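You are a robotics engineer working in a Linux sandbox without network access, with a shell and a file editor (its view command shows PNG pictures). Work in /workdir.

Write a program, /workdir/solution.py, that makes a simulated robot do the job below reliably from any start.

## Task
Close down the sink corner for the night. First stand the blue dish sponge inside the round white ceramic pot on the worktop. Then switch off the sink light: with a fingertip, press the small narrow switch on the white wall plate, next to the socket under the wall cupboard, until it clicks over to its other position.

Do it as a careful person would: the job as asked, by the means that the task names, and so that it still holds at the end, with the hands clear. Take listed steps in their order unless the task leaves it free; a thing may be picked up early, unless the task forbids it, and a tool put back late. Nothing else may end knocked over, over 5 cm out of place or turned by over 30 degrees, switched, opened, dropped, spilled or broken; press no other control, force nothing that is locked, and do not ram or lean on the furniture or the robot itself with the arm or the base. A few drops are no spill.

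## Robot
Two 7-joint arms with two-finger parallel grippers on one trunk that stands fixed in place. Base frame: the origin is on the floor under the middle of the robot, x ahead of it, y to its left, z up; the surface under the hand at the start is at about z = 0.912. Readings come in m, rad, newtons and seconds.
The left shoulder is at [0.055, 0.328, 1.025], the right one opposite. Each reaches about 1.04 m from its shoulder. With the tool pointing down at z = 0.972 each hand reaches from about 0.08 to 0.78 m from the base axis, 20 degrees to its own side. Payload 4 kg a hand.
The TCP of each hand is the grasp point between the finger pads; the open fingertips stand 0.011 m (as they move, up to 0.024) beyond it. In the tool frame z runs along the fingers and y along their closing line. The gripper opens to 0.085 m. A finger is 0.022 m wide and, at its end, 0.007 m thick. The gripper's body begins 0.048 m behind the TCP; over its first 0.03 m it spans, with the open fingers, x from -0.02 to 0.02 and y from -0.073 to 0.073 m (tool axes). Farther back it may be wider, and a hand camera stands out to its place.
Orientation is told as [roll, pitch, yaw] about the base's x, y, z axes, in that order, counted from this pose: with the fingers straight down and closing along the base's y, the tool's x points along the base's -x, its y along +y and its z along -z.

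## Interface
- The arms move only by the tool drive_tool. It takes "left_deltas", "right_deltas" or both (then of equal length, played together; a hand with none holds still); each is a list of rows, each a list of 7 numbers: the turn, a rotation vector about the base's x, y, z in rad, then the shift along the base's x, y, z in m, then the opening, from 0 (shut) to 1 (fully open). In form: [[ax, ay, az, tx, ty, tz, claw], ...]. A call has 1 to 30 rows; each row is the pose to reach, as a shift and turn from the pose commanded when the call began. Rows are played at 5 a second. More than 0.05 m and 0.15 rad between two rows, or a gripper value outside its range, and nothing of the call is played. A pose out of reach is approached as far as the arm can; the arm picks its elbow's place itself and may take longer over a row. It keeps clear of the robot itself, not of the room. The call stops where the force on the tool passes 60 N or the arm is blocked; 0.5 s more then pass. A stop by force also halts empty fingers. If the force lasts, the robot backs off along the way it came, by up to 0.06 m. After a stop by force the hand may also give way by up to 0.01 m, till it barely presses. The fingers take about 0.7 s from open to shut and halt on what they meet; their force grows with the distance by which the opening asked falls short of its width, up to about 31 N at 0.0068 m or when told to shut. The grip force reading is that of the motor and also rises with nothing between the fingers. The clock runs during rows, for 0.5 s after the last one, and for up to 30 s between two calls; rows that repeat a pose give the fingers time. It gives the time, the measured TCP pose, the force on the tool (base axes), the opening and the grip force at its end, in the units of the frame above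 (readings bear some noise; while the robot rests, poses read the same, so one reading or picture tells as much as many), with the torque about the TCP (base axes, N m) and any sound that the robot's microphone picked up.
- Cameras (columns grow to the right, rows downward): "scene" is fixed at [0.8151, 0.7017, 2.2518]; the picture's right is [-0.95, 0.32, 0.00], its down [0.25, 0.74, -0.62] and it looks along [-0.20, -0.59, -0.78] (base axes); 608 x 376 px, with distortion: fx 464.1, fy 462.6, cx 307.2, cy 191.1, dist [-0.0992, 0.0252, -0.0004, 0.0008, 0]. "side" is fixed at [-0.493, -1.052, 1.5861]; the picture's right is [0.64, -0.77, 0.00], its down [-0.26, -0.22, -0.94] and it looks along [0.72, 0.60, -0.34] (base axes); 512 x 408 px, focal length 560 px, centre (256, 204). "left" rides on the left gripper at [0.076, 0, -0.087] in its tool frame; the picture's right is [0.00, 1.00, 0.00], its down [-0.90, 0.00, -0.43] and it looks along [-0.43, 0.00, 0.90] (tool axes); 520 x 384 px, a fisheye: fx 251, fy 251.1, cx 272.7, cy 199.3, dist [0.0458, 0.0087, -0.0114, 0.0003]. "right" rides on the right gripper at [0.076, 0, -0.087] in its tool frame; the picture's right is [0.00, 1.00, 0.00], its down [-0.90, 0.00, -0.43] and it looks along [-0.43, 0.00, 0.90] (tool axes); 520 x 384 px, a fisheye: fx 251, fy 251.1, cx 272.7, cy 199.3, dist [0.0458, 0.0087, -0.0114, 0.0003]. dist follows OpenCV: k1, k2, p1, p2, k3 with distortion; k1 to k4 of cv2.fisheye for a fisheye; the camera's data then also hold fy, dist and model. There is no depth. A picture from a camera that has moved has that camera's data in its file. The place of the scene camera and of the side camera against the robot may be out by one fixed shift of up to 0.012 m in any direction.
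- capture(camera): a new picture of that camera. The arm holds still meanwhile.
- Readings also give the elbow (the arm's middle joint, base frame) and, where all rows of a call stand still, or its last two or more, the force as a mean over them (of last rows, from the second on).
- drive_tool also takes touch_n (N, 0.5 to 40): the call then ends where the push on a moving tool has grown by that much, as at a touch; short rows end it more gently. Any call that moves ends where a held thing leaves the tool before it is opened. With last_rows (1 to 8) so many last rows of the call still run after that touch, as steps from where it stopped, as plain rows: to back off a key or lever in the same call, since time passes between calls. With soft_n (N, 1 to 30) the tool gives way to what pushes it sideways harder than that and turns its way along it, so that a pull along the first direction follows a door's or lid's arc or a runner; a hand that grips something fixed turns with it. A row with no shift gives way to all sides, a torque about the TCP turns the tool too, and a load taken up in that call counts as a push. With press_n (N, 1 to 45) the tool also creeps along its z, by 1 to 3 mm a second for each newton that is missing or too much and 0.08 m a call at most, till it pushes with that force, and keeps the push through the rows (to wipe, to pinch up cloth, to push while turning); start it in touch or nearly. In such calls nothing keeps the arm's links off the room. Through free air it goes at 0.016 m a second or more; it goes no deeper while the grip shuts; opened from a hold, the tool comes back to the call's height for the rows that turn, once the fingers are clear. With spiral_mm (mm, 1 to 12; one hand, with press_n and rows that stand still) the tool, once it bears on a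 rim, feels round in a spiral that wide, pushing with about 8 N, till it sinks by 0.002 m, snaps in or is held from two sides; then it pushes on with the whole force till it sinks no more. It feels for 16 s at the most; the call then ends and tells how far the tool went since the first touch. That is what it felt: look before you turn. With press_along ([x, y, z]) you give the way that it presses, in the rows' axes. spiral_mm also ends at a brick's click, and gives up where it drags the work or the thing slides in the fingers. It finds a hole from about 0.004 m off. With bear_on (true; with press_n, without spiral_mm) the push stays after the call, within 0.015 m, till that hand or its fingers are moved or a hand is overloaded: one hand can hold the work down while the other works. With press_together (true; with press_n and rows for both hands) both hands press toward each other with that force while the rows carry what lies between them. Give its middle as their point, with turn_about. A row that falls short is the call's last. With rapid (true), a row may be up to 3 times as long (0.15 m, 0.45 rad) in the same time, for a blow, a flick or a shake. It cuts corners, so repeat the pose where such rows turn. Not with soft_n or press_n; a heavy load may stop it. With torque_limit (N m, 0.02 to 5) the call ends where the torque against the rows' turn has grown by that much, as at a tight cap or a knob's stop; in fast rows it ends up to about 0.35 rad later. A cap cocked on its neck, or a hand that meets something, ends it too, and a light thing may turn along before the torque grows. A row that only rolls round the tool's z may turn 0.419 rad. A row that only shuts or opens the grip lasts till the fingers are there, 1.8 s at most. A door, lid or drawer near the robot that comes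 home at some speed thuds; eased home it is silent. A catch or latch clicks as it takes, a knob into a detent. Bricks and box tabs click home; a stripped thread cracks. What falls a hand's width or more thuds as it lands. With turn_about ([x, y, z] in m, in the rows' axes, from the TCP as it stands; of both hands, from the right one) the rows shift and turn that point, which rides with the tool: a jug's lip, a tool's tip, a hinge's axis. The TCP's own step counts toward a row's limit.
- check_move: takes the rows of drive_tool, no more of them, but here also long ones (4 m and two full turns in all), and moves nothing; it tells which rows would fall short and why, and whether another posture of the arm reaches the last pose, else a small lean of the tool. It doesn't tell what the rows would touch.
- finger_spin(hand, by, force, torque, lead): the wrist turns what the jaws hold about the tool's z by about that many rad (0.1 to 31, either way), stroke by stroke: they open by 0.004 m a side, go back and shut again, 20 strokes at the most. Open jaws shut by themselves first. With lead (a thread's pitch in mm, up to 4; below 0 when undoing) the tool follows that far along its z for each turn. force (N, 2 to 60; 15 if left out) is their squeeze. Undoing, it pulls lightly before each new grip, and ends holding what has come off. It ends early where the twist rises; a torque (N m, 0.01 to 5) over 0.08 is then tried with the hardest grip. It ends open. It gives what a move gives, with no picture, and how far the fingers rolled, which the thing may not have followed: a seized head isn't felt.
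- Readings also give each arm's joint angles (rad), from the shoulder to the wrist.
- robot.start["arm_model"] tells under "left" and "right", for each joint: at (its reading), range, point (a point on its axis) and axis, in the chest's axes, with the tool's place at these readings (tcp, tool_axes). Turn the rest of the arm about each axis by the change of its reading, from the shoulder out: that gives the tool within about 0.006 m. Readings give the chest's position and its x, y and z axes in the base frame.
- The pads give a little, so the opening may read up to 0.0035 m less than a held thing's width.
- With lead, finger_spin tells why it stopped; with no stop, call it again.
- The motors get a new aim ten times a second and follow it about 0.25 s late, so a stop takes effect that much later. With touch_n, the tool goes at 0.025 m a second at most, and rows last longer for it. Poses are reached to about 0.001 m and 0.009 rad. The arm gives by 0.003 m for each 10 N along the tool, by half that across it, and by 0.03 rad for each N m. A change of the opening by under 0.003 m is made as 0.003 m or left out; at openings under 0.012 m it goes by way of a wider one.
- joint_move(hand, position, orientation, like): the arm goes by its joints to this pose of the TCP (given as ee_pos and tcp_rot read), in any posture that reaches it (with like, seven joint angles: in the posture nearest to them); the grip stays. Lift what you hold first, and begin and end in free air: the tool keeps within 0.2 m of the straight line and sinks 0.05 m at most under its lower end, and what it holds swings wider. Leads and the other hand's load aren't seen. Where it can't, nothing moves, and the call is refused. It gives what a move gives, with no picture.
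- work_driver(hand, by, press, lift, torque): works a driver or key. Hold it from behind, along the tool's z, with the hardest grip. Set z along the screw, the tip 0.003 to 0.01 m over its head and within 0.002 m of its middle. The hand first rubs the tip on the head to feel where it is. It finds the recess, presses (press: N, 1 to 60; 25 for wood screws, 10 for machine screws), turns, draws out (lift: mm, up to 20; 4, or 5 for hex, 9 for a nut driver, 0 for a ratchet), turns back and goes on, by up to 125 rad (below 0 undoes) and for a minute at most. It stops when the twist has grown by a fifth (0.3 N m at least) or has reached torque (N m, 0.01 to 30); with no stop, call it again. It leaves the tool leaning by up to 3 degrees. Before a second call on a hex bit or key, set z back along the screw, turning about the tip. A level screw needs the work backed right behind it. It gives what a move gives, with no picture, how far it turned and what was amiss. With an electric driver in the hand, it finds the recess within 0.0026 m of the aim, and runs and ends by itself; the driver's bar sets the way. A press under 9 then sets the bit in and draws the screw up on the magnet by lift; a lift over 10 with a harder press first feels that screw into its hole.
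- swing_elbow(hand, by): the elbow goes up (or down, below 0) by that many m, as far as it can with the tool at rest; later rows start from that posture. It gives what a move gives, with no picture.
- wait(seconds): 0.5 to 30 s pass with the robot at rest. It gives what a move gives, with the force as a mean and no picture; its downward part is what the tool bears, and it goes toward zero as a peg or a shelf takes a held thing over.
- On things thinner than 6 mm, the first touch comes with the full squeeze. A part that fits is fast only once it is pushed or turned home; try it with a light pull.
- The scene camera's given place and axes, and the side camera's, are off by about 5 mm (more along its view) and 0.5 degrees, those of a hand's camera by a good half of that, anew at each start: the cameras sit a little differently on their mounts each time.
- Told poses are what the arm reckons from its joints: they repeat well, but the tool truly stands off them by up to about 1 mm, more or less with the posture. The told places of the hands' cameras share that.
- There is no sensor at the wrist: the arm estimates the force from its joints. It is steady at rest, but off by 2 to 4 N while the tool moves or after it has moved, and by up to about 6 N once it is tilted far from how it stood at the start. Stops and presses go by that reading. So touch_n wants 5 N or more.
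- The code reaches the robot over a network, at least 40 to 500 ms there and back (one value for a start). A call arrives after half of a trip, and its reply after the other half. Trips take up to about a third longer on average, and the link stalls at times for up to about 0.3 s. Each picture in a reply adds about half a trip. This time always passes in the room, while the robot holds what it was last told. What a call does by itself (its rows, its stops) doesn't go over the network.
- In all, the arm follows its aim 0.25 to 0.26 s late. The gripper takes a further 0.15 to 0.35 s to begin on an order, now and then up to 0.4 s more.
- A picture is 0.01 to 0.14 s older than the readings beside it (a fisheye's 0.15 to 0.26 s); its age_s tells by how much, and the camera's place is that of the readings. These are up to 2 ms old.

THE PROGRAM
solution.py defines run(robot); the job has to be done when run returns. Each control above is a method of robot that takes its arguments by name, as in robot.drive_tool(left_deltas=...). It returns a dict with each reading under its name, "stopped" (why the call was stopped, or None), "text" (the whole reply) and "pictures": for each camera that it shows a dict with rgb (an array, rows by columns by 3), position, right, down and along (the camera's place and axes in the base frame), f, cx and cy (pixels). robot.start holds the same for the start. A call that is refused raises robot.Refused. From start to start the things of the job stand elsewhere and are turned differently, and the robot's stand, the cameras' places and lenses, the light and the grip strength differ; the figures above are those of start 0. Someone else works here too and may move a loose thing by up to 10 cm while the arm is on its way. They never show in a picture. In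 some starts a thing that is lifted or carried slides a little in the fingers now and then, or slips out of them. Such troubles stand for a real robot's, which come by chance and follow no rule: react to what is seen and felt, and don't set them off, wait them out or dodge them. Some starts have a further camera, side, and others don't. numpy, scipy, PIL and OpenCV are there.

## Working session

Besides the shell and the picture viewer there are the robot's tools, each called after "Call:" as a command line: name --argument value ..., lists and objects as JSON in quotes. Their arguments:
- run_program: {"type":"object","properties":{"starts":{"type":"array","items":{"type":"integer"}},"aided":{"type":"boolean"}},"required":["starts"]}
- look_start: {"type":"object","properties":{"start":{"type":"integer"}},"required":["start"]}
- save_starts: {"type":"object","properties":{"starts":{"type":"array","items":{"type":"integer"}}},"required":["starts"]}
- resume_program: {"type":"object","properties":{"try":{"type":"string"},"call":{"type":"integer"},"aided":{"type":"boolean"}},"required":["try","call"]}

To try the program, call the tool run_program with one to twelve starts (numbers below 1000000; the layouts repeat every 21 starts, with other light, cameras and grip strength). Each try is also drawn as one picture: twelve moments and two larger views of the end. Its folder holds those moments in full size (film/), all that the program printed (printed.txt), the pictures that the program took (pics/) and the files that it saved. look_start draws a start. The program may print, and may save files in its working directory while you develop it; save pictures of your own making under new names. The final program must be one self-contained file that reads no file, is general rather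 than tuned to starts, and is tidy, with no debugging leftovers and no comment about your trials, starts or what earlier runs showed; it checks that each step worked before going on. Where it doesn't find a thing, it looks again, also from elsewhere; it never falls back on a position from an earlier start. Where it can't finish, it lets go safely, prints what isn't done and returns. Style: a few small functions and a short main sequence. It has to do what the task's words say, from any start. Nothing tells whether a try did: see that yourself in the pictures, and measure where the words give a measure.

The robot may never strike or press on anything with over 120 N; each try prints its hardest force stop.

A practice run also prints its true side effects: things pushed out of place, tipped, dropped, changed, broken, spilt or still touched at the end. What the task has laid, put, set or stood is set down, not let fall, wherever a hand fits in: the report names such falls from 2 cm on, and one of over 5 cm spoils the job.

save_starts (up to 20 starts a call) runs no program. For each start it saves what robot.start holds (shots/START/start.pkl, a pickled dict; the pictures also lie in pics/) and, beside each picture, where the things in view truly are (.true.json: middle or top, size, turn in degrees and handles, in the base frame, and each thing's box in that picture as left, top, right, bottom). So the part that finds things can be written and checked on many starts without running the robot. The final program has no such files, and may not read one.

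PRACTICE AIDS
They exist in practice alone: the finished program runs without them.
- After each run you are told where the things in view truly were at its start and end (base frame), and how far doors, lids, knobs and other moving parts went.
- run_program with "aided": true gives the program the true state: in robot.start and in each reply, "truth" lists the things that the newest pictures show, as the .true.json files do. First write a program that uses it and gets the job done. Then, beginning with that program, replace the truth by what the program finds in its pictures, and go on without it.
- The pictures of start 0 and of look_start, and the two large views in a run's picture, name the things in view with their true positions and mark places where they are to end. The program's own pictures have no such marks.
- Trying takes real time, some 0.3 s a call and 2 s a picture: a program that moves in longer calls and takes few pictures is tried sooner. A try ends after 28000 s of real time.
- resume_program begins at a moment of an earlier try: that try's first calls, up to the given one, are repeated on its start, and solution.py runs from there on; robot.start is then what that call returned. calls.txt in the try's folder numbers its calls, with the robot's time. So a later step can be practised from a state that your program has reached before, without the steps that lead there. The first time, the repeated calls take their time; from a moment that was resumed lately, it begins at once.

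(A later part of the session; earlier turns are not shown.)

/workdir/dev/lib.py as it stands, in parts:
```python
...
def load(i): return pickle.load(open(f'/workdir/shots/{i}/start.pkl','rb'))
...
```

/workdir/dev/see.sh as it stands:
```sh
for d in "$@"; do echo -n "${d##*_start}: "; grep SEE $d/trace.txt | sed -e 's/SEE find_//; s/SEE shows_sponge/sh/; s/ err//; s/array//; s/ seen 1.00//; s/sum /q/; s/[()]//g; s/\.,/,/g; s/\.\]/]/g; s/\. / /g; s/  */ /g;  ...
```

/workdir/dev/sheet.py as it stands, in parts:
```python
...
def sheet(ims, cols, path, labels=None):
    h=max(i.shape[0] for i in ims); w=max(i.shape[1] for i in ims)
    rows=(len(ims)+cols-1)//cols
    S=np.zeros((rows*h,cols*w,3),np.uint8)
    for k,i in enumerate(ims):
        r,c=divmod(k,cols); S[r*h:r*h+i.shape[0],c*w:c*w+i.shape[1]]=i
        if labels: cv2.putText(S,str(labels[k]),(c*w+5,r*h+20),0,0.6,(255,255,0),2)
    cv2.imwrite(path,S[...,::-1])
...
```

Call:
run_program --starts '[84,86,88,89,90,91,93,95]' --aided true

```text
start 84: the program ran to its end; ended at 116 s after 51 calls; force stops 0; side effects: none; picture: runs/011_start84/film.png
truly, at the start (base frame, m): dish sponge middle [0.365, -0.621, 0.958]; sink light switch middle [0.821, -0.477, 1.197], turned to 25.0 degrees (shut -25.0, open 25.0); burner grate middle [0.301, -0.824, 0.931], turned -95.0 degrees; faucet spout middle [0.681, 0.246, 1.171], turned to 0.0 degrees (shut -10.0, open 85.0); front left burner knob middle [0.146, -0.786, 0.832], turned to 0.0 degrees (shut 0.0, open 160.0); rear left burner knob middle [0.137, -0.88, 0.832], turned to 0.0 degrees (shut 0.0, open 160.0); left tip-out tray middle [0.299, 0.423, 0.774], turned to -0.0 degrees (shut 0.0, open 42.0); paper towel roll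 middle [0.593, 0.705, 1.051], turned -95.0 degrees; dish soap pump middle [0.816, 0.362, 1.17], slid to -0.0 (shut 0.0, open 0.016)
truly, at the end (base frame, m): dish sponge middle [0.596, -0.593, 0.994]; sink light switch middle [0.821, -0.477, 1.188], turned to -25.0 degrees (shut -25.0, open 25.0); sponge pot middle [0.595, -0.592, 0.964], turned -120.0 degrees; faucet spout middle [0.681, 0.246, 1.171], turned to 0.0 degrees (shut -10.0, open 85.0); left tip-out tray middle [0.299, 0.423, 0.774], turned to -0.0 degrees (shut 0.0, open 42.0); kettle lid middle [0.569, -0.883, 1.083], turned -87.0 degrees; stove kettle middle [0.568, -0.869, 1.058], turned -87.0 degrees; paper towel roll middle [0.593, 0.705, 1.051], turned -95.0 degrees; dish soap pump middle [0.816, 0.362, 1.17], slid to -0.0 (shut 0.0, open 0.016)
truly, parts that move: sink light switch turns from -25 (shut) to 25 (open) degrees: 25 at the start, -25 to 25 on the way, -25 at the end; faucet spout turns from -10 (shut) to 85 (open) degrees: 0 at the start, 0 to 0 on the way, 0 at the end; front left burner knob turns from 0 (shut) to 160 (open) degrees: 0 at the start, 0 to 0 on the way, 0 at the end; rear left burner knob turns from 0 (shut) to 160 (open) degrees: 0 at the start, 0 to 0 on the way, 0 at the end; left tip-out tray turns from 0 (shut) to 42 (open) degrees: -0 at the start, -0 to -0 on the way, -0 at the end; dish soap pump slides from 0 (shut) to 16 (open) mm: -0 at the start, -0 to -0 on the way, -0 at the end; top kitchen drawer slides from 0 (shut) to 360 (open) mm: 0 at the start, 0 to 0 on the way, 0 at the end
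INJECT loss in put_in_pot/close_in 3 [0.3774, -0.4393, 1.1494]
Looking again: the hand didn't get where it was sent ((injected loss)).
Done: the sponge stands in the pot and the switch has clicked over.

start 86: the program ran to its end; ended at 74 s after 41 calls; force stops 0; side effects: blue sponge is still touched; picture: runs/011_start86/film.png
truly, at the start (base frame, m): dish sponge middle [0.455, -0.642, 0.958]; faucet spout middle [0.636, 0.234, 1.171], turned to 0.0 degrees (shut -10.0, open 85.0); sponge pot middle [0.348, -0.451, 0.964], turned 115.0 degrees; front left burner knob middle [0.224, -0.853, 0.832], turned to 0.0 degrees (shut 0.0, open 160.0); burner grate middle [0.383, -0.873, 0.931], turned -89.0 degrees; left tip-out tray middle [0.237, 0.366, 0.774], turned to -0.0 degrees (shut 0.0, open 42.0); dish soap pump middle [0.757, 0.365, 1.17], slid to -0.0 (shut 0.0, open 0.016); paper towel roll middle [0.444, 0.726, 1.051], turned -89.0 degrees; dish soap bottle middle [0.767, 0.365, 1.03], turned -89.0 degrees; rear left burner knob middle [0.226, -0.948, 0.832], turned to 0.0 degrees (shut 0.0, open 160.0)
truly, at the end (base frame, m): dish sponge middle [0.067, -0.087, 0.752]; sponge pot top [0.348, -0.451, 0.948], turned 115.0 degrees; sink light switch middle [0.859, -0.468, 1.197], turned to 25.0 degrees (shut -25.0, open 25.0); sponge pot middle [0.348, -0.451, 0.964], turned 115.0 degrees; faucet spout middle [0.636, 0.234, 1.171], turned to 0.0 degrees (shut -10.0, open 85.0); left tip-out tray middle [0.237, 0.366, 0.774], turned to -0.0 degrees (shut 0.0, open 42.0); dish soap pump middle [0.757, 0.365, 1.17], slid to -0.0 (shut 0.0, open 0.016); paper towel roll middle [0.444, 0.726, 1.051], turned -89.0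 degrees; top kitchen drawer middle [0.435, -0.524, 0.764], slid to 0.0 (shut 0.0, open 0.36); dish soap bottle middle [0.767, 0.365, 1.03], turned -89.0 degrees
truly, parts that move: faucet spout turns from -10 (shut) to 85 (open) degrees: 0 at the start, 0 to 0 on the way, 0 at the end; front left burner knob turns from 0 (shut) to 160 (open) degrees: 0 at the start, 0 to 0 on the way, 0 at the end; left tip-out tray turns from 0 (shut) to 42 (open) degrees: -0 at the start, -0 to -0 on the way, -0 at the end; dish soap pump slides from 0 (shut) to 16 (open) mm: -0 at the start, -0 to -0 on the way, -0 at the end; rear left burner knob turns from 0 (shut) to 160 (open) degrees: 0 at the start, 0 to 0 on the way, 0 at the end; top kitchen drawer slides from 0 (shut) to 360 (open) mm: 0 at the start, 0 to 0 on the way, 0 at the end; right tip-out tray turns from 0 (shut) to 42 (open) degrees: -0 at the start, -0 to -0 on the way, -0 at the end; sink light switch turns from -25 (shut) to 25 (open) degrees: 25 at the start, 25 to 25 on the way, 25 at the end
INJECT loss in put_in_pot/set_down 0 [0.3363, -0.4279, 1.1153]
Looking again: the hand didn't get where it was sent ((injected loss)).
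Not done: the sponge isn't in the pot and the light isn't switched off, because the sponge isn't seen.

start 88: the program ran to its end; ended at 102 s after 51 calls; force stops 0; side effects: none; picture: runs/011_start88/film.png
truly, at the start (base frame, m): dish sponge middle [0.318, -0.449, 0.958]; sink light switch middle [0.89, -0.572, 1.197], turned to 25.0 degrees (shut -25.0, open 25.0); paper towel roll middle [0.564, 0.617, 1.051], turned -95.0 degrees; left tip-out tray middle [0.365, 0.326, 0.774], turned to -0.0 degrees (shut 0.0, open 42.0); front left burner knob middle [0.216, -0.883, 0.832], turned to 0.0 degrees (shut 0.0, open 160.0); burner grate middle [0.372, -0.921, 0.931], turned -95.0 degrees; faucet spout middle [0.746, 0.151, 1.171], turned to 0.0 degrees (shut -10.0, open 85.0); rear left burner knob middle [0.208, -0.978, 0.832], turned to 0.0 degrees (shut 0.0, open 160.0)
truly, at the end (base frame, m): dish sponge middle [0.662, -0.544, 0.994]; sink light switch middle [0.89, -0.572, 1.188], turned to -25.0 degrees (shut -25.0, open 25.0); sponge pot middle [0.662, -0.542, 0.964], turned 119.0 degrees; paper towel roll middle [0.564, 0.617, 1.051], turned -95.0 degrees; left tip-out tray middle [0.365, 0.326, 0.774], turned to -0.0 degrees (shut 0.0, open 42.0); faucet spout middle [0.746, 0.151, 1.171], turned to 0.0 degrees (shut -10.0, open 85.0); stove kettle middle [0.639, -0.965, 1.058], turned -87.0 degrees
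truly, parts that move: sink light switch turns from -25 (shut) to 25 (open) degrees: 25 at the start, -25 to 25 on the way, -25 at the end; left tip-out tray turns from 0 (shut) to 42 (open) degrees: -0 at the start, -0 to -0 on the way, -0 at the end; front left burner knob turns from 0 (shut) to 160 (open) degrees: 0 at the start, 0 to 0 on the way, 0 at the end; faucet spout turns from -10 (shut) to 85 (open) degrees: 0 at the start, 0 to 0 on the way, 0 at the end; rear left burner knob turns from 0 (shut) to 160 (open) degrees: 0 at the start, 0 to 0 on the way, 0 at the end; right tip-out tray turns from 0 (shut) to 42 (open) degrees: -0 at the start, -0 to -0 on the way, -0 at the end; top kitchen drawer slides from 0 (shut) to 360 (open) mm: 0 at the start, 0 to 0 on the way, 0 at the end; second kitchen drawer slides from 0 (shut) to 360 (open) mm: 0 at the start, 0 to 0 on the way, 0 at the end
INJECT loss in put_in_pot/close_in 4 [0.484, -0.6012, 1.1271]
Looking again: the hand didn't get where it was sent ((injected loss)).
Done: the sponge stands in the pot and the switch has clicked over.

start 89: the program ran to its end; ended at 127 s after 54 calls; force stops 0; side effects: none; picture: runs/011_start89/film.png
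truly, at the start (base frame, m): dish sponge middle [0.551, -0.111, 0.958]; sink light switch middle [1.023, 0.033, 1.197], turned to 25.0 degrees (shut -25.0, open 25.0); burner grate middle [0.549, -0.374, 0.931], turned -88.0 degrees; front left burner knob middle [0.39, -0.354, 0.832], turned to 0.0 degrees (shut 0.0, open 160.0); rear left burner knob middle [0.392, -0.449, 0.832], turned to 0.0 degrees (shut 0.0, open 160.0); right tip-out tray middle [0.412, 0.385, 0.774], turned to -0.0 degrees (shut 0.0, open 42.0); oven knob middle [0.396, -0.588, 0.832], turned to 0.0 degrees (shut 0.0, open 270.0)
truly, at the end (base frame, m): dish sponge middle [0.868, 0.105, 0.994]; sponge pot top [0.865, 0.107, 0.948], turned 16.0 degrees; sink light switch middle [1.023, 0.033, 1.188], turned to -25.0 degrees (shut -25.0, open 25.0); sponge pot middle [0.865, 0.107, 0.964], turned 16.0 degrees; oven knob middle [0.396, -0.588, 0.832], turned to 0.0 degrees (shut 0.0, open 270.0); rear right burner knob middle [0.4, -0.727, 0.832], turned to 0.0 degrees (shut 0.0, open 160.0)
truly, parts that move: sink light switch turns from -25 (shut) to 25 (open) degrees: 25 at the start, -25 to 25 on the way, -25 at the end; front left burner knob turns from 0 (shut) to 160 (open) degrees: 0 at the start, 0 to 0 on the way, 0 at the end; rear left burner knob turns from 0 (shut) to 160 (open) degrees: 0 at the start, 0 to 0 on the way, 0 at the end; right tip-out tray turns from 0 (shut) to 42 (open) degrees: -0 at the start, -0 to -0 on the way, -0 at the end; oven knob turns from 0 (shut) to 270 (open) degrees: 0 at the start, 0 to 0 on the way, 0 at the end; rear right burner knob turns from 0 (shut) to 160 (open) degrees: 0 at the start, 0 to 0 on the way, 0 at the end;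 top kitchen drawer slides from 0 (shut) to 360 (open) mm: 0 at the start, 0 to 0 on the way, 0 at the end; second kitchen drawer slides from 0 (shut) to 360 (open) mm: 0 at the start, 0 to 0 on the way, 0 at the end
INJECT loss in put_in_pot/close_in 6 [0.6998, 0.0587, 1.1202]
Looking again: the hand didn't get where it was sent ((injected loss)).
Done: the sponge stands in the pot and the switch has clicked over.

start 90: the program ran to its end; ended at 119 s after 56 calls; force stops 0; side effects: spout was changed; picture: runs/011_start90/film.png
truly, at the start (base frame, m): dish sponge middle [0.361, -0.388, 0.958]; sponge pot top [0.537, -0.283, 0.948], turned -146.0 degrees; faucet spout middle [0.601, 0.351, 1.171], turned to 0.0 degrees (shut -10.0, open 85.0); sponge pot middle [0.537, -0.283, 0.964], turned -146.0 degrees; top kitchen drawer middle [0.386, -0.404, 0.764], slid to 0.0 (shut 0.0, open 0.36); dish soap pump middle [0.725, 0.479, 1.17], slid to -0.0 (shut 0.0, open 0.016); faucet lever middle [0.722, 0.21, 0.996], turned to 0.0 degrees (shut 0.0, open 50.0); dish soap bottle middle [0.735, 0.479, 1.03], turned -90.0 degrees; left tip-out tray middle [0.205, 0.49, 0.774], turned to -0.0 degrees (shut 0.0, open 42.0)
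truly, at the end (base frame, m): dish sponge middle [0.544, -0.286, 0.994]; sponge pot top [0.537, -0.283, 0.948], turned -146.0 degrees; sink light switch middle [0.811, -0.356, 1.188], turned to -25.0 degrees (shut -25.0, open 25.0); sponge pot middle [0.537, -0.283, 0.964], turned -146.0 degrees; paper towel roll middle [0.367, 0.798, 1.051], turned -90.0 degrees; left tip-out tray middle [0.205, 0.49, 0.774], turned to -0.0 degrees (shut 0.0, open 42.0); kettle lid middle [0.599, -0.784, 1.083], turned -82.0 degrees; stove kettle middle [0.597, -0.77, 1.058], turned -82.0 degrees; potted rosemary middle [0.266, 0.997, 1.015], turned -90.0 degrees
truly, parts that move: faucet spout turns from -10 (shut) to 85 (open) degrees: 0 at the start, 0 to 0 on the way, 0 at the end; top kitchen drawer slides from 0 (shut) to 360 (open) mm: 0 at the start, 0 to 0 on the way, 0 at the end; dish soap pump slides from 0 (shut) to 16 (open) mm: -0 at the start, -0 to -0 on the way, -0 at the end; faucet lever turns from 0 (shut) to 50 (open) degrees: 0 at the start, 0 to 0 on the way, 0 at the end; left tip-out tray turns from 0 (shut) to 42 (open) degrees: -0 at the start, -0 to -0 on the way, -0 at the end; sink light switch turns from -25 (shut) to 25 (open) degrees: 25 at the start, -25 to 25 on the way, -25 at the end; front left burner knob turns from 0 (shut) to 160 (open) degrees: 0 at the start, 0 to 0 on the way, 0 at the end; second kitchen drawer slides from 0 (shut) to 360 (open) mm: 0 at the start, 0 to 0 on the way, 0 at the end
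INJECT loss in put_in_pot/set_down 1 [0.5188, -0.2967, 1.1174]
Looking again: the hand didn't get where it was sent ((injected loss)).
Done: the sponge stands in the pot and the switch has clicked over.

start 91: the program ran to its end; ended at 131 s after 51 calls; force stops 0; side effects: none; picture: runs/011_start91/film.png
truly, at the start (base frame, m): dish sponge middle [0.213, -0.63, 0.958]; sponge pot top [0.712, -0.473, 0.948], turned 95.0 degrees; paper towel roll middle [0.386, 0.592, 1.051], turned -90.0 degrees; faucet spout middle [0.6, 0.145, 1.171], turned to 0.0 degrees (shut -10.0, open 85.0); dish soap pump middle [0.723, 0.273, 1.17], slid to -0.0 (shut 0.0, open 0.016); dish soap bottle middle [0.734, 0.273, 1.03], turned -90.0 degrees; dishwasher tablet middle [0.617, 0.564, 0.919], turned -66.0 degrees; left tip-out tray middle [0.203, 0.284, 0.774], turned to -0.0 degrees (shut 0.0, open 42.0); sponge pot middle [0.712, -0.473, 0.964], turned 95.0 degrees; right tip-out tray middle [0.206, -0.196, 0.774], turned to -0.0 degrees (shut 0.0, open 42.0)
truly, at the end (base frame, m): dish sponge middle [0.709, -0.477, 0.992]; sponge pot top [0.712, -0.473, 0.948], turned 95.0 degrees; sink light switch middle [0.809, -0.561, 1.188], turned to -25.0 degrees (shut -25.0, open 25.0); sponge pot middle [0.712, -0.473, 0.964], turned 95.0 degrees; paper towel roll middle [0.386, 0.592, 1.051], turned -90.0 degrees; faucet spout middle [0.6, 0.145, 1.171], turned to 0.0 degrees (shut -10.0, open 85.0); dish soap pump middle [0.723, 0.273, 1.17], slid to -0.0 (shut 0.0, open 0.016); dish soap bottle middle [0.734, 0.273, 1.03], turned -90.0 degrees; left tip-out tray middle [0.203, 0.284, 0.774], turned to -0.0 degrees (shut 0.0, open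 42.0)
truly, parts that move: faucet spout turns from -10 (shut) to 85 (open) degrees: 0 at the start, 0 to 0 on the way, 0 at the end; dish soap pump slides from 0 (shut) to 16 (open) mm: -0 at the start, -0 to -0 on the way, -0 at the end; left tip-out tray turns from 0 (shut) to 42 (open) degrees: -0 at the start, -0 to -0 on the way, -0 at the end; right tip-out tray turns from 0 (shut) to 42 (open) degrees: -0 at the start, -0 to -0 on the way, -0 at the end; top kitchen drawer slides from 0 (shut) to 360 (open) mm: 0 at the start, 0 to 0 on the way, 0 at the end; sink light switch turns from -25 (shut) to 25 (open) degrees: 25 at the start, -25 to 25 on the way, -25 at the end; rear left burner knob turns from 0 (shut) to 160 (open) degrees: 0 at the start, 0 to 0 on the way, 0 at the end; second kitchen drawer slides from 0 (shut) to 360 (open) mm: 0 at the start, 0 to 0 on the way, 0 at the end
INJECT loss in put_in_pot/close_in 5 [0.449, -0.5163, 1.1279]
Looking again: the hand didn't get where it was sent ((injected loss)).
Done: the sponge stands in the pot and the switch has clicked over.

start 93: the program ran to its end; ended at 258 s after 91 calls; force stops 0; side effects: none; picture: runs/011_start93/film.png
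truly, at the start (base frame, m): dish sponge middle [0.585, 0.069, 0.958]; sponge pot top [0.706, 0.085, 0.948], turned -83.0 degrees; sink light switch middle [1.037, 0.015, 1.197], turned to 25.0 degrees (shut -25.0, open 25.0); burner grate middle [0.554, -0.382, 0.931], turned -90.0 degrees; front left burner knob middle [0.395, -0.359, 0.832], turned to 0.0 degrees (shut 0.0, open 160.0); rear left burner knob middle [0.396, -0.454, 0.832], turned to 0.0 degrees (shut 0.0, open 160.0); kettle lid middle [0.826, -0.414, 1.083], turned -82.0 degrees; stove kettle middle [0.824, -0.4, 1.058], turned -82.0 degrees; right tip-out tray middle [0.433, 0.38, 0.774], turned to -0.0 degrees (shut 0.0, open 42.0); burner grate middle [0.824, -0.4, 0.931], turned -90.0 degrees; oven knob middle [0.397, -0.593, 0.832], turned to 0.0 degrees (shut 0.0, open 270.0)
truly, at the end (base frame, m): dish sponge middle [0.487, 0.068, 0.924]; sink light switch middle [1.037, 0.015, 1.197], turned to 25.0 degrees (shut -25.0, open 25.0); sponge pot middle [0.706, 0.085, 0.964], turned -83.0 degrees
truly, parts that move: sink light switch turns from -25 (shut) to 25 (open) degrees: 25 at the start, 25 to 25 on the way, 25 at the end; front left burner knob turns from 0 (shut) to 160 (open) degrees: 0 at the start, 0 to 0 on the way, 0 at the end; rear left burner knob turns from 0 (shut) to 160 (open) degrees: 0 at the start, 0 to 0 on the way, 0 at the end; right tip-out tray turns from 0 (shut) to 42 (open) degrees: -0 at the start, -0 to -0 on the way, -0 at the end; oven knob turns from 0 (shut) to 270 (open) degrees: 0 at the start, 0 to 0 on the way, 0 at the end; top kitchen drawer slides from 0 (shut) to 360 (open) mm: 0 at the start, 0 to 0 on the way, 0 at the end; second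 kitchen drawer slides from 0 (shut) to 360 (open) mm: 0 at the start, 0 to 0 on the way, 0 at the end
INJECT loss in put_in_pot/close_in 4 [0.5486, 0.0725, 1.1275]
Looking again: the hand didn't get where it was sent ((injected loss)).
Looking again: the sponge isn't between the fingers.
Looking again: the sponge isn't between the fingers.
Looking again: the sponge isn't between the fingers.
Looking again: the sponge isn't between the fingers.
Looking again: the sponge isn't between the fingers.
Looking again: the sponge isn't between the fingers.
Looking again: the sponge isn't between the fingers.
Not done: the sponge isn't in the pot and the light isn't switched off, because the sponge didn't get there in eight attempts.

start 95: the program ran to its end; ended at 78 s after 39 calls; force stops 0; side effects: none; picture: runs/011_start95/film.png
truly, at the start (base frame, m): dish sponge middle [0.536, -0.066, 0.958]; sponge pot top [0.695, -0.113, 0.948], turned 162.0 degrees; sink light switch middle [0.976, -0.038, 1.197], turned to 25.0 degrees (shut -25.0, open 25.0); burner grate middle [0.451, -0.377, 0.931], turned -96.0 degrees; front left burner knob middle [0.296, -0.336, 0.832], turned to 0.0 degrees (shut 0.0, open 160.0); rear left burner knob middle [0.285, -0.43, 0.832], turned to 0.0 degrees (shut 0.0, open 160.0); right tip-out tray middle [0.418, 0.393, 0.774], turned to -0.0 degrees (shut 0.0, open 42.0); kettle lid middle [0.717, -0.44, 1.083], turned -88.0 degrees; stove kettle middle [0.717, -0.426, 1.058], turned -88.0 degrees; oven knob middle [0.271, -0.569, 0.832], turned to 0.0 degrees (shut 0.0, open 270.0); burner grate middle [0.717, -0.426, 0.931], turned -96.0 degrees; sponge pot middle [0.695, -0.113, 0.964], turned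 162.0 degrees
truly, at the end (base frame, m): dish sponge middle [0.694, -0.109, 0.994]; sponge pot top [0.695, -0.113, 0.948], turned 162.0 degrees; sink light switch middle [0.976, -0.038, 1.188], turned to -25.0 degrees (shut -25.0, open 25.0); sponge pot middle [0.695, -0.113, 0.964], turned 162.0 degrees; kettle lid middle [0.717, -0.44, 1.083], turned -88.0 degrees; stove kettle middle [0.717, -0.426, 1.058], turned -88.0 degrees; burner grate middle [0.717, -0.426, 0.931], turned -96.0 degrees
truly, parts that move: sink light switch turns from -25 (shut) to 25 (open) degrees: 25 at the start, -25 to 25 on the way, -25 at the end; front left burner knob turns from 0 (shut) to 160 (open) degrees: 0 at the start, 0 to 0 on the way, 0 at the end; rear left burner knob turns from 0 (shut) to 160 (open) degrees: 0 at the start, 0 to 0 on the way, 0 at the end; right tip-out tray turns from 0 (shut) to 42 (open) degrees: -0 at the start, -0 to -0 on the way, -0 at the end; oven knob turns from 0 (shut) to 270 (open) degrees: 0 at the start, 0 to 0 on the way, 0 at the end; top kitchen drawer slides from 0 (shut) to 360 (open) mm: 0 at the start, 0 to 0 on the way, 0 at the end; second kitchen drawer slides from 0 (shut) to 360 (open) mm: 0 at the start, 0 to 0 on the way, 0 at the end
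INJECT loss in put_in_pot/set_down/feel_to 0 [0.6938, -0.1119, 1.1124]
Looking again: the sponge isn't in the fingers.
Done: the sponge stands in the pot and the switch has clicked over.
```

```bash
cd /workdir && grep -v 'plan\|push_lever' runs/011_start90/trace.txt | cut -c1-190 | sed 's/  */ /g'; cat runs/011_start90/printed.txt | tail -3; bash dev/see.sh runs/011_start93 | cut -c1-900
```

```text
SEE find_kitchen err [ 0.825 -0.347 0. ] 51.248276
 c1 8.8 __init__/unwind/call [0.1055, 0.6179, 1.1499] (80, 0) F[1.4, -0.7, -1.0] g0.0853/0.0 q[-0.7 -0.1 0.7 1.6 0.1 1.6 -0.1]
 c2 18.2 __init__/unwind/call [0.3554, -0.3313, 1.1501] (0, 0) F[0.6, 1.8, -0.8] g0.0853/0.0 q[ 0.2 -0. 0.2 1.6 0. 1.6 -0. ]
 c3 20.1 look_at/call [0.2547, -0.3624, 1.2237] (-3, 30) F[1.0, 0.2, -2.6] g0.0853/0.0 q[ 0.1 -0.6 0.1 1.8 0.1 1.5 -0.1]
 pic1 look_at [0.361, -0.388, 0.958]
 c5 22.5 look_at/call [0.3745, -0.3606, 1.1294] (-2, 60) F[1.9, 0.3, -1.1] g0.0853/0.0 q[ 0.2 -0.7 0.2 2.5 0.4 0.3 -0.3]
 pic2 look_at [0.361, -0.388, 0.958]
SEE find_kitchen err [5. 3.] 108.02008
SEE find_pot err (array([7., 1.]), -1) 1.81/1.0
SEE find_sponge err (array([4., 1., 0.]), 1) [1.5, 15.0, 8.0]
SEE shows_sponge err False -207 -17 263
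 c7 32.4 pick_up/close_in/call [0.275, -0.3524, 1.1503] (90, 0) F[2.0, -0.1, -0.2] g0.0853/0.1 q[ 1.4 -0.5 0.8 1.7 0.4 1.8 1. ]
 c8 35.0 pick_up/close_in/call [0.332, -0.4337, 1.1187] (55, 45) F[0.8, -1.9, -1.6] g0.0853/0.1 q[ 1.1 -1. 1. 1.9 0.3 1.3 0.8]
 pic3 pick_up/close_in [0.361, -0.388, 0.958]
SEE find_pot err (array([6., 4.]), 1) 1.69/1.0L
SEE find_sponge err (array([1., 3., 0.]), 0) [1.6, 15.4, 6.9]
 c10 38.3 pick_up/call [0.3294, -0.4303, 1.1174] (54, 45) F[1.2, -2.6, -1.0] g0.0853/0.0 q[ 1.1 -1. 1. 1.9 0.3 1.3 0.8]
 c11 44.6 pick_up/feel_to/call [0.3622, -0.3857, 0.9918] (54, 45) F[1.1, -0.9, -0.4] g0.0853/0.1 q[ 1.2 -1.1 1.2 2.2 0.5 0.9 0.8]
 pic4 pick_up [0.361, -0.388, 0.958]
SEE shows_sponge err True -5 0 6
 c13 47.2 pick_up/grip/call [0.3622, -0.3858, 0.992] (54, 45) F[1.1, -1.0, 0.0] g0.0127/11.2 q[ 1.2 -1.1 1.2 2.2 0.5 0.9 0.8]
 pic5 pick_up [0.361, -0.387, 0.958]
 c15 49.5 pick_up/call [0.3623, -0.3851, 1.1177] (54, 45) F[-0.6, -1.2, -2.2] g0.0127/10.6 q[ 1.2 -1. 1. 2. 0.3 1.2 0.7]
 c16 51.0 put_in_pot/close_in/call [0.4133, -0.3705, 1.1173] (35, 45) F[1.4, -0.9, -0.9] g0.0127/10.5 q[ 1.1 -0.8 1. 2.1 0.3 0.8 0.5]
 pic6 put_in_pot/close_in [0.412, -0.372, 1.083]
SEE find_pot err (array([3., 1.]), 1) 1.83/1.0L
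 c18 52.8 put_in_pot/set_down/call [0.5191, -0.2971, 1.1173] (35, 45) F[0.3, -1.5, -0.6] g0.0456/0.0 q[ 1.5 -0.5 1.3 2. 0.2 0.6 0.4]
 c19 54.5 put_in_pot/set_down/call [0.5188, -0.2967, 1.1174] (35, 45) F[0.6, -1.0, -1.1] g0.0097/0.0 q[ 1.5 -0.5 1.3 2. 0.2 0.6 0.4]
INJECT loss in put_in_pot/set_down 1 [0.5188, -0.2967, 1.1174]
Looking again: the hand didn't get where it was sent ((injected loss)).
 c20 55.5 rise/call [0.5184, -0.2974, 1.1265] (35, 45) F[0.8, -1.5, -1.9] g0.0097/0.1 q[ 1.5 -0.5 1.3 1.9 0.2 0.7 0.4]
 c21 57.4 rise/grip/call [0.5184, -0.2974, 1.1265] (35, 45) F[0.8, -1.6, -1.9] g0.0853/0.0 q[ 1.5 -0.5 1.3 1.9 0.2 0.7 0.4]
 pic7 [0.395, -0.39, 0.946]
SEE find_pot err (array([-0., -0.]), -1) 1.87/1.0L
SEE find_sponge err None None
SEE shows_sponge err False None
 c23 60.5 survey/look_at/call [0.2554, -0.3643, 1.2236] (-4, 30) F[1.9, 2.2, -2.8] g0.0853/0.0 q[ 0.4 -0.7 0.1 1.8 0.3 1.5 -0.3]
 pic8 survey/look_at [0.395, -0.39, 0.946]
SEE find_sponge err (array([5., 0., 0.]), 1) [4.3, 11.8, 2.7]
SEE shows_sponge err False -181 -10 210
 c25 67.2 pick_up/close_in/call [0.336, -0.4401, 1.0815] (-142, 35) F[1.0, -1.5, -0.2] g0.0853/0.1 q[-0.1 -0.2 0.8 2. -0.5 1.3 -1.4]
 pic9 pick_up/close_in [0.395, -0.39, 0.946]
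SEE find_pot err (array([-0., -2.]), -2) 0.88/1.0L
SEE find_sponge err (array([ 0., -2., 0.]), 0) [6.4, 14.7, 0.9]
 c27 69.0 pick_up/call [0.3309, -0.4398, 1.0817] (-143, 35) F[0.8, -2.0, -0.9] g0.0853/0.1 q[-0.1 -0.2 0.8 2. -0.5 1.3 -1.4]
 c28 75.6 pick_up/feel_to/call [0.3668, -0.4127, 0.9459] (-143, 35) F[2.3, 0.2, -1.4] g0.0853/0.1 q[-0.1 0.1 0.8 2.4 -0.9 1. -0.9]
 pic10 pick_up [0.395, -0.39, 0.946]
SEE shows_sponge err True -3 1 4
 c30 77.7 pick_up/grip/call [0.3667, -0.4128, 0.9463] (-143, 35) F[2.1, 0.1, -0.7] g0.0127/9.4 q[-0.1 0.1 0.8 2.4 -0.9 1. -0.9]
 pic11 pick_up [0.396, -0.39, 0.946]
 c32 80.4 pick_up/call [0.3665, -0.4133, 1.1182] (-143, 35) F[2.2, 1.6, -3.5] g0.0127/10.4 q[ 0. -0.2 0.7 1.9 -0.5 1.2 -1.7]
 c33 86.5 put_in_pot/close_in/call [0.388, -0.3763, 1.1192] (32, 55) F[0.9, 0.0, -1.9] g0.0127/9.8 q[ 1. -0.9 0.9 2.2 0.4 0.7 0.4]
 pic12 put_in_pot/close_in [0.39, -0.377, 1.082]
SEE find_pot err (array([3., 1.]), 3) 1.73/1.0L
 c35 88.7 put_in_pot/set_down/call [0.541, -0.2805, 1.1193] (36, 55) F[2.0, 0.3, -0.4] g0.0127/9.5 q[ 1.6 -0.7 1.3 2. 0.4 0.4 0.3]
 c36 93.3 put_in_pot/set_down/feel_to/call [0.5399, -0.2825, 1.0298] (37, 55) F[1.1, -0.1, 0.6] g0.0127/9.9 q[ 1.7 -0.7 1.6 2.2 0.5 0.1 0.4]
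 pic13 put_in_pot/set_down [0.541, -0.284, 0.993]
 c38 94.9 put_in_pot/set_down/grip/call [0.5402, -0.2825, 1.0292] (37, 55) F[1.4, -0.2, -0.2] g0.034/0.1 q[ 1.7 -0.7 1.6 2.2 0.5 0.1 0.4]
 c39 97.5 put_in_pot/set_down/call [0.4873, -0.3209, 1.1452] (36, 55) F[0.9, -1.5, -4.1] g0.034/0.0 q[ 1.3 -0.8 1.1 2.1 0.4 0.6 0.4]
 c40 99.2 put_in_pot/set_down/grip/call [0.4873, -0.321, 1.1452] (36, 55) F[0.8, -1.6, -4.0] g0.0848/0.0 q[ 1.3 -0.8 1.1 2.1 0.4 0.6 0.4]
 pic14 [0.544, -0.286, 0.994]
SEE find_pot err (array([-2., -1.]), 6) 1.86/0.8L
SEE find_sponge err (array([ 18., 14., -48.]), -2) [6.5, 11.4, 5.1]
SEE shows_sponge err True -9 -2 29
 c42 101.5 grip/call [0.4873, -0.321, 1.1452] (36, 55) F[0.7, -1.6, -3.9] g0.0/22.7 q[ 1.3 -0.8 1.1 2.1 0.4 0.6 0.4]
 c43 104.1 locate_plate/look_at/call [0.6607, -0.3682, 1.1902] (-1, 88) F[0.3, -1.5, -0.3] g0.0/21.8 q[ 2.1 -0.4 2. 2.2 -0.1 -0.8 0.4]
 pic15 locate_plate/look_at [0.544, -0.286, 0.994]
SEE find_plate err [1. 1. 2.] sum 0.82 seen 1.00
 c55 119.3 call [0.6604, -0.3689, 1.19] (-2, 88) F[2.2, -2.7, -3.2] g0.0/22.8 q[ 2. -0.4 2. 2.2 -0.1 -0.8 0.5]
 pic16 [0.544, -0.286, 0.994]
Done: the sponge stands in the pot and the switch has clicked over.
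Looking again: the hand didn't get where it was sent ((injected loss)).
Done: the sponge stands in the pot and the switch has clicked over.

93: kitchen [-4 -21] 61.80238|kitchen [-4 2] 115.3179|pot [7, 4], 0 1.43/1.0|sponge [3, 4, 0], 0 [1.1, 10.8, 7.3]|sh False -119 4 142|pot [1, 1], -2 1.71/1.0L|sponge [-1, 1, 0], 0 [0.9, 13.3, 7.4]|sh True -2 -0 3|pot [2, 1], 0 1.67/1.0L|sponge None [7.9, 11.1, 11.7]|sh False -240 43 310|sponge [0, 3, 0], -90 [11.1, 1.9, 9.5]|sh False -262 -1 270|pot None 0.50/1.0|sponge [2, 1, -0], 90 [21.4, 0.5, 15.1]|sh False None|pot None 0.75/1.0|sponge None [19.6, 11.8, 19.1]|pot [1, 3], 0 1.81/1.0L|sponge [-0, 3, -0], -90 [10.9, 2.0, 9.3]|sh False -263 -1 271|pot None 0.46/1.0|sponge [2, 1, 0], 90 [21.3, 0.5, 15.1]|sh False None|pot None 0.76/1.0|sponge None [19.9, 12.1, 19.4]|pot [2, 3], 0 1.81/1.0L|sponge [0, 3, 0], -90 [11.0, 2.1, 9.4]|sh False -263 -0 271|pot None 0.40/1.0|sponge [2, 1, 0], 90 [21.4, 0.5, 15.1]|sh False None|pot None 0.79/1.0|sponge None [19.6, 11.9, 19.2]|pot [2, 3], 0 1.67/1.
```

View /workdir/runs/011_start90/film.png

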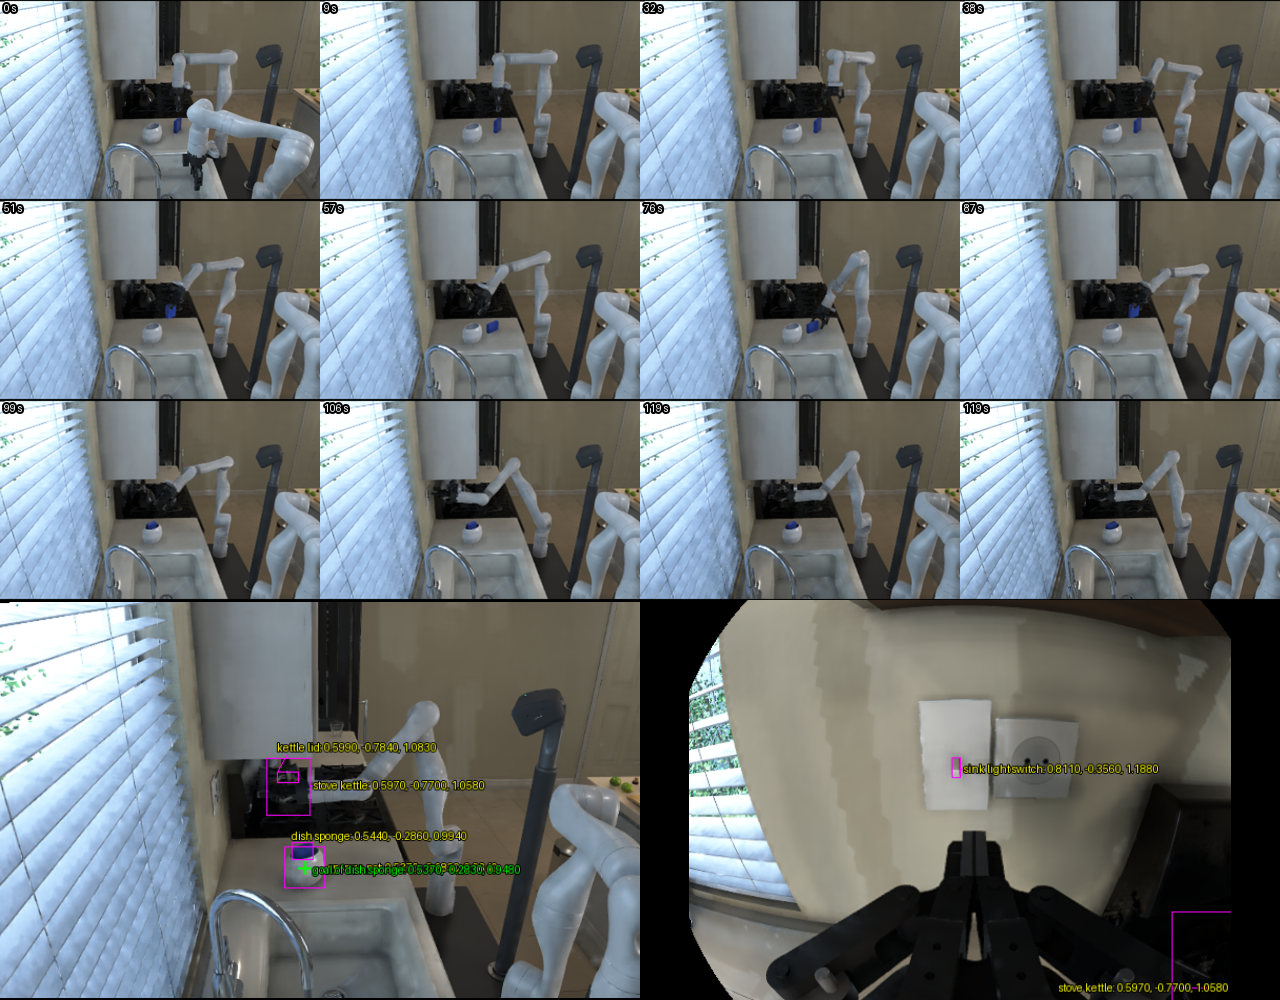

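```bash
cd /workdir && ls runs/011_start90 runs/011_start90/film; python - <<'E'
import cv2,glob,numpy as np,pickle,sys
sys.path.insert(0,'dev'); import lib
F=sorted(glob.glob('runs/011_start90/film/*'))
I=[cv2.imread(f)[...,::-1] for f in (F[0],F[1],F[11])]
I.append(np.clip(4*cv2.absdiff(I[0],I[1]).astype(int),0,255).astype(np.uint8))
lib.sheet(I,2,'dev/log.png')
L=pickle.load(open('runs/011_start90/log.pkl','rb'))
for tag,cam,rep in L:
    print([(t.get('centre'),{k:v for k,v in t.items() if k in('angle','turned','value','at','now')}) for t in rep.get('truth',[]) if 'spout' in t['name']],end=' ')
print([t for t in L[0][2]['truth'] if 'spout' in t['name']]); print(L[0][2]['left_ee_pos'],L[0][2]['left_joint angles'])
E
```

```text
runs/011_start90:
calls.pkl
calls.txt
film
film.png
log.pkl
pics
printed.txt
solution.py
trace.txt

runs/011_start90/film:
00_0s.png
01_9s.png
02_32s.png
03_38s.png
04_51s.png
05_57s.png
06_76s.png
07_87s.png
08_99s.png
09_106s.png
10_119s.png
11_119s.png
[([0.601, 0.351, 1.171], {'now': 0.0})] [] [] [] [] [] [] [] [] [] [] [] [] [] [] [] [] [{'name': 'faucet spout', 'centre': [0.601, 0.351, 1.171], 'handles': [[0.521, 0.389, 1.105]], 'moves': 'turns', 'axis': [0.0, 0.0, 1.0], 'pivot': [0.721, 0.293, 0.924], 'now': 0.0, 'shut_open': [-10.0, 85.0]}]
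[0.3734, 0.335, 1.1292] [-1.178, 0.517, -1.841, 1.567, 0.501, 1.705, 2.515]
```

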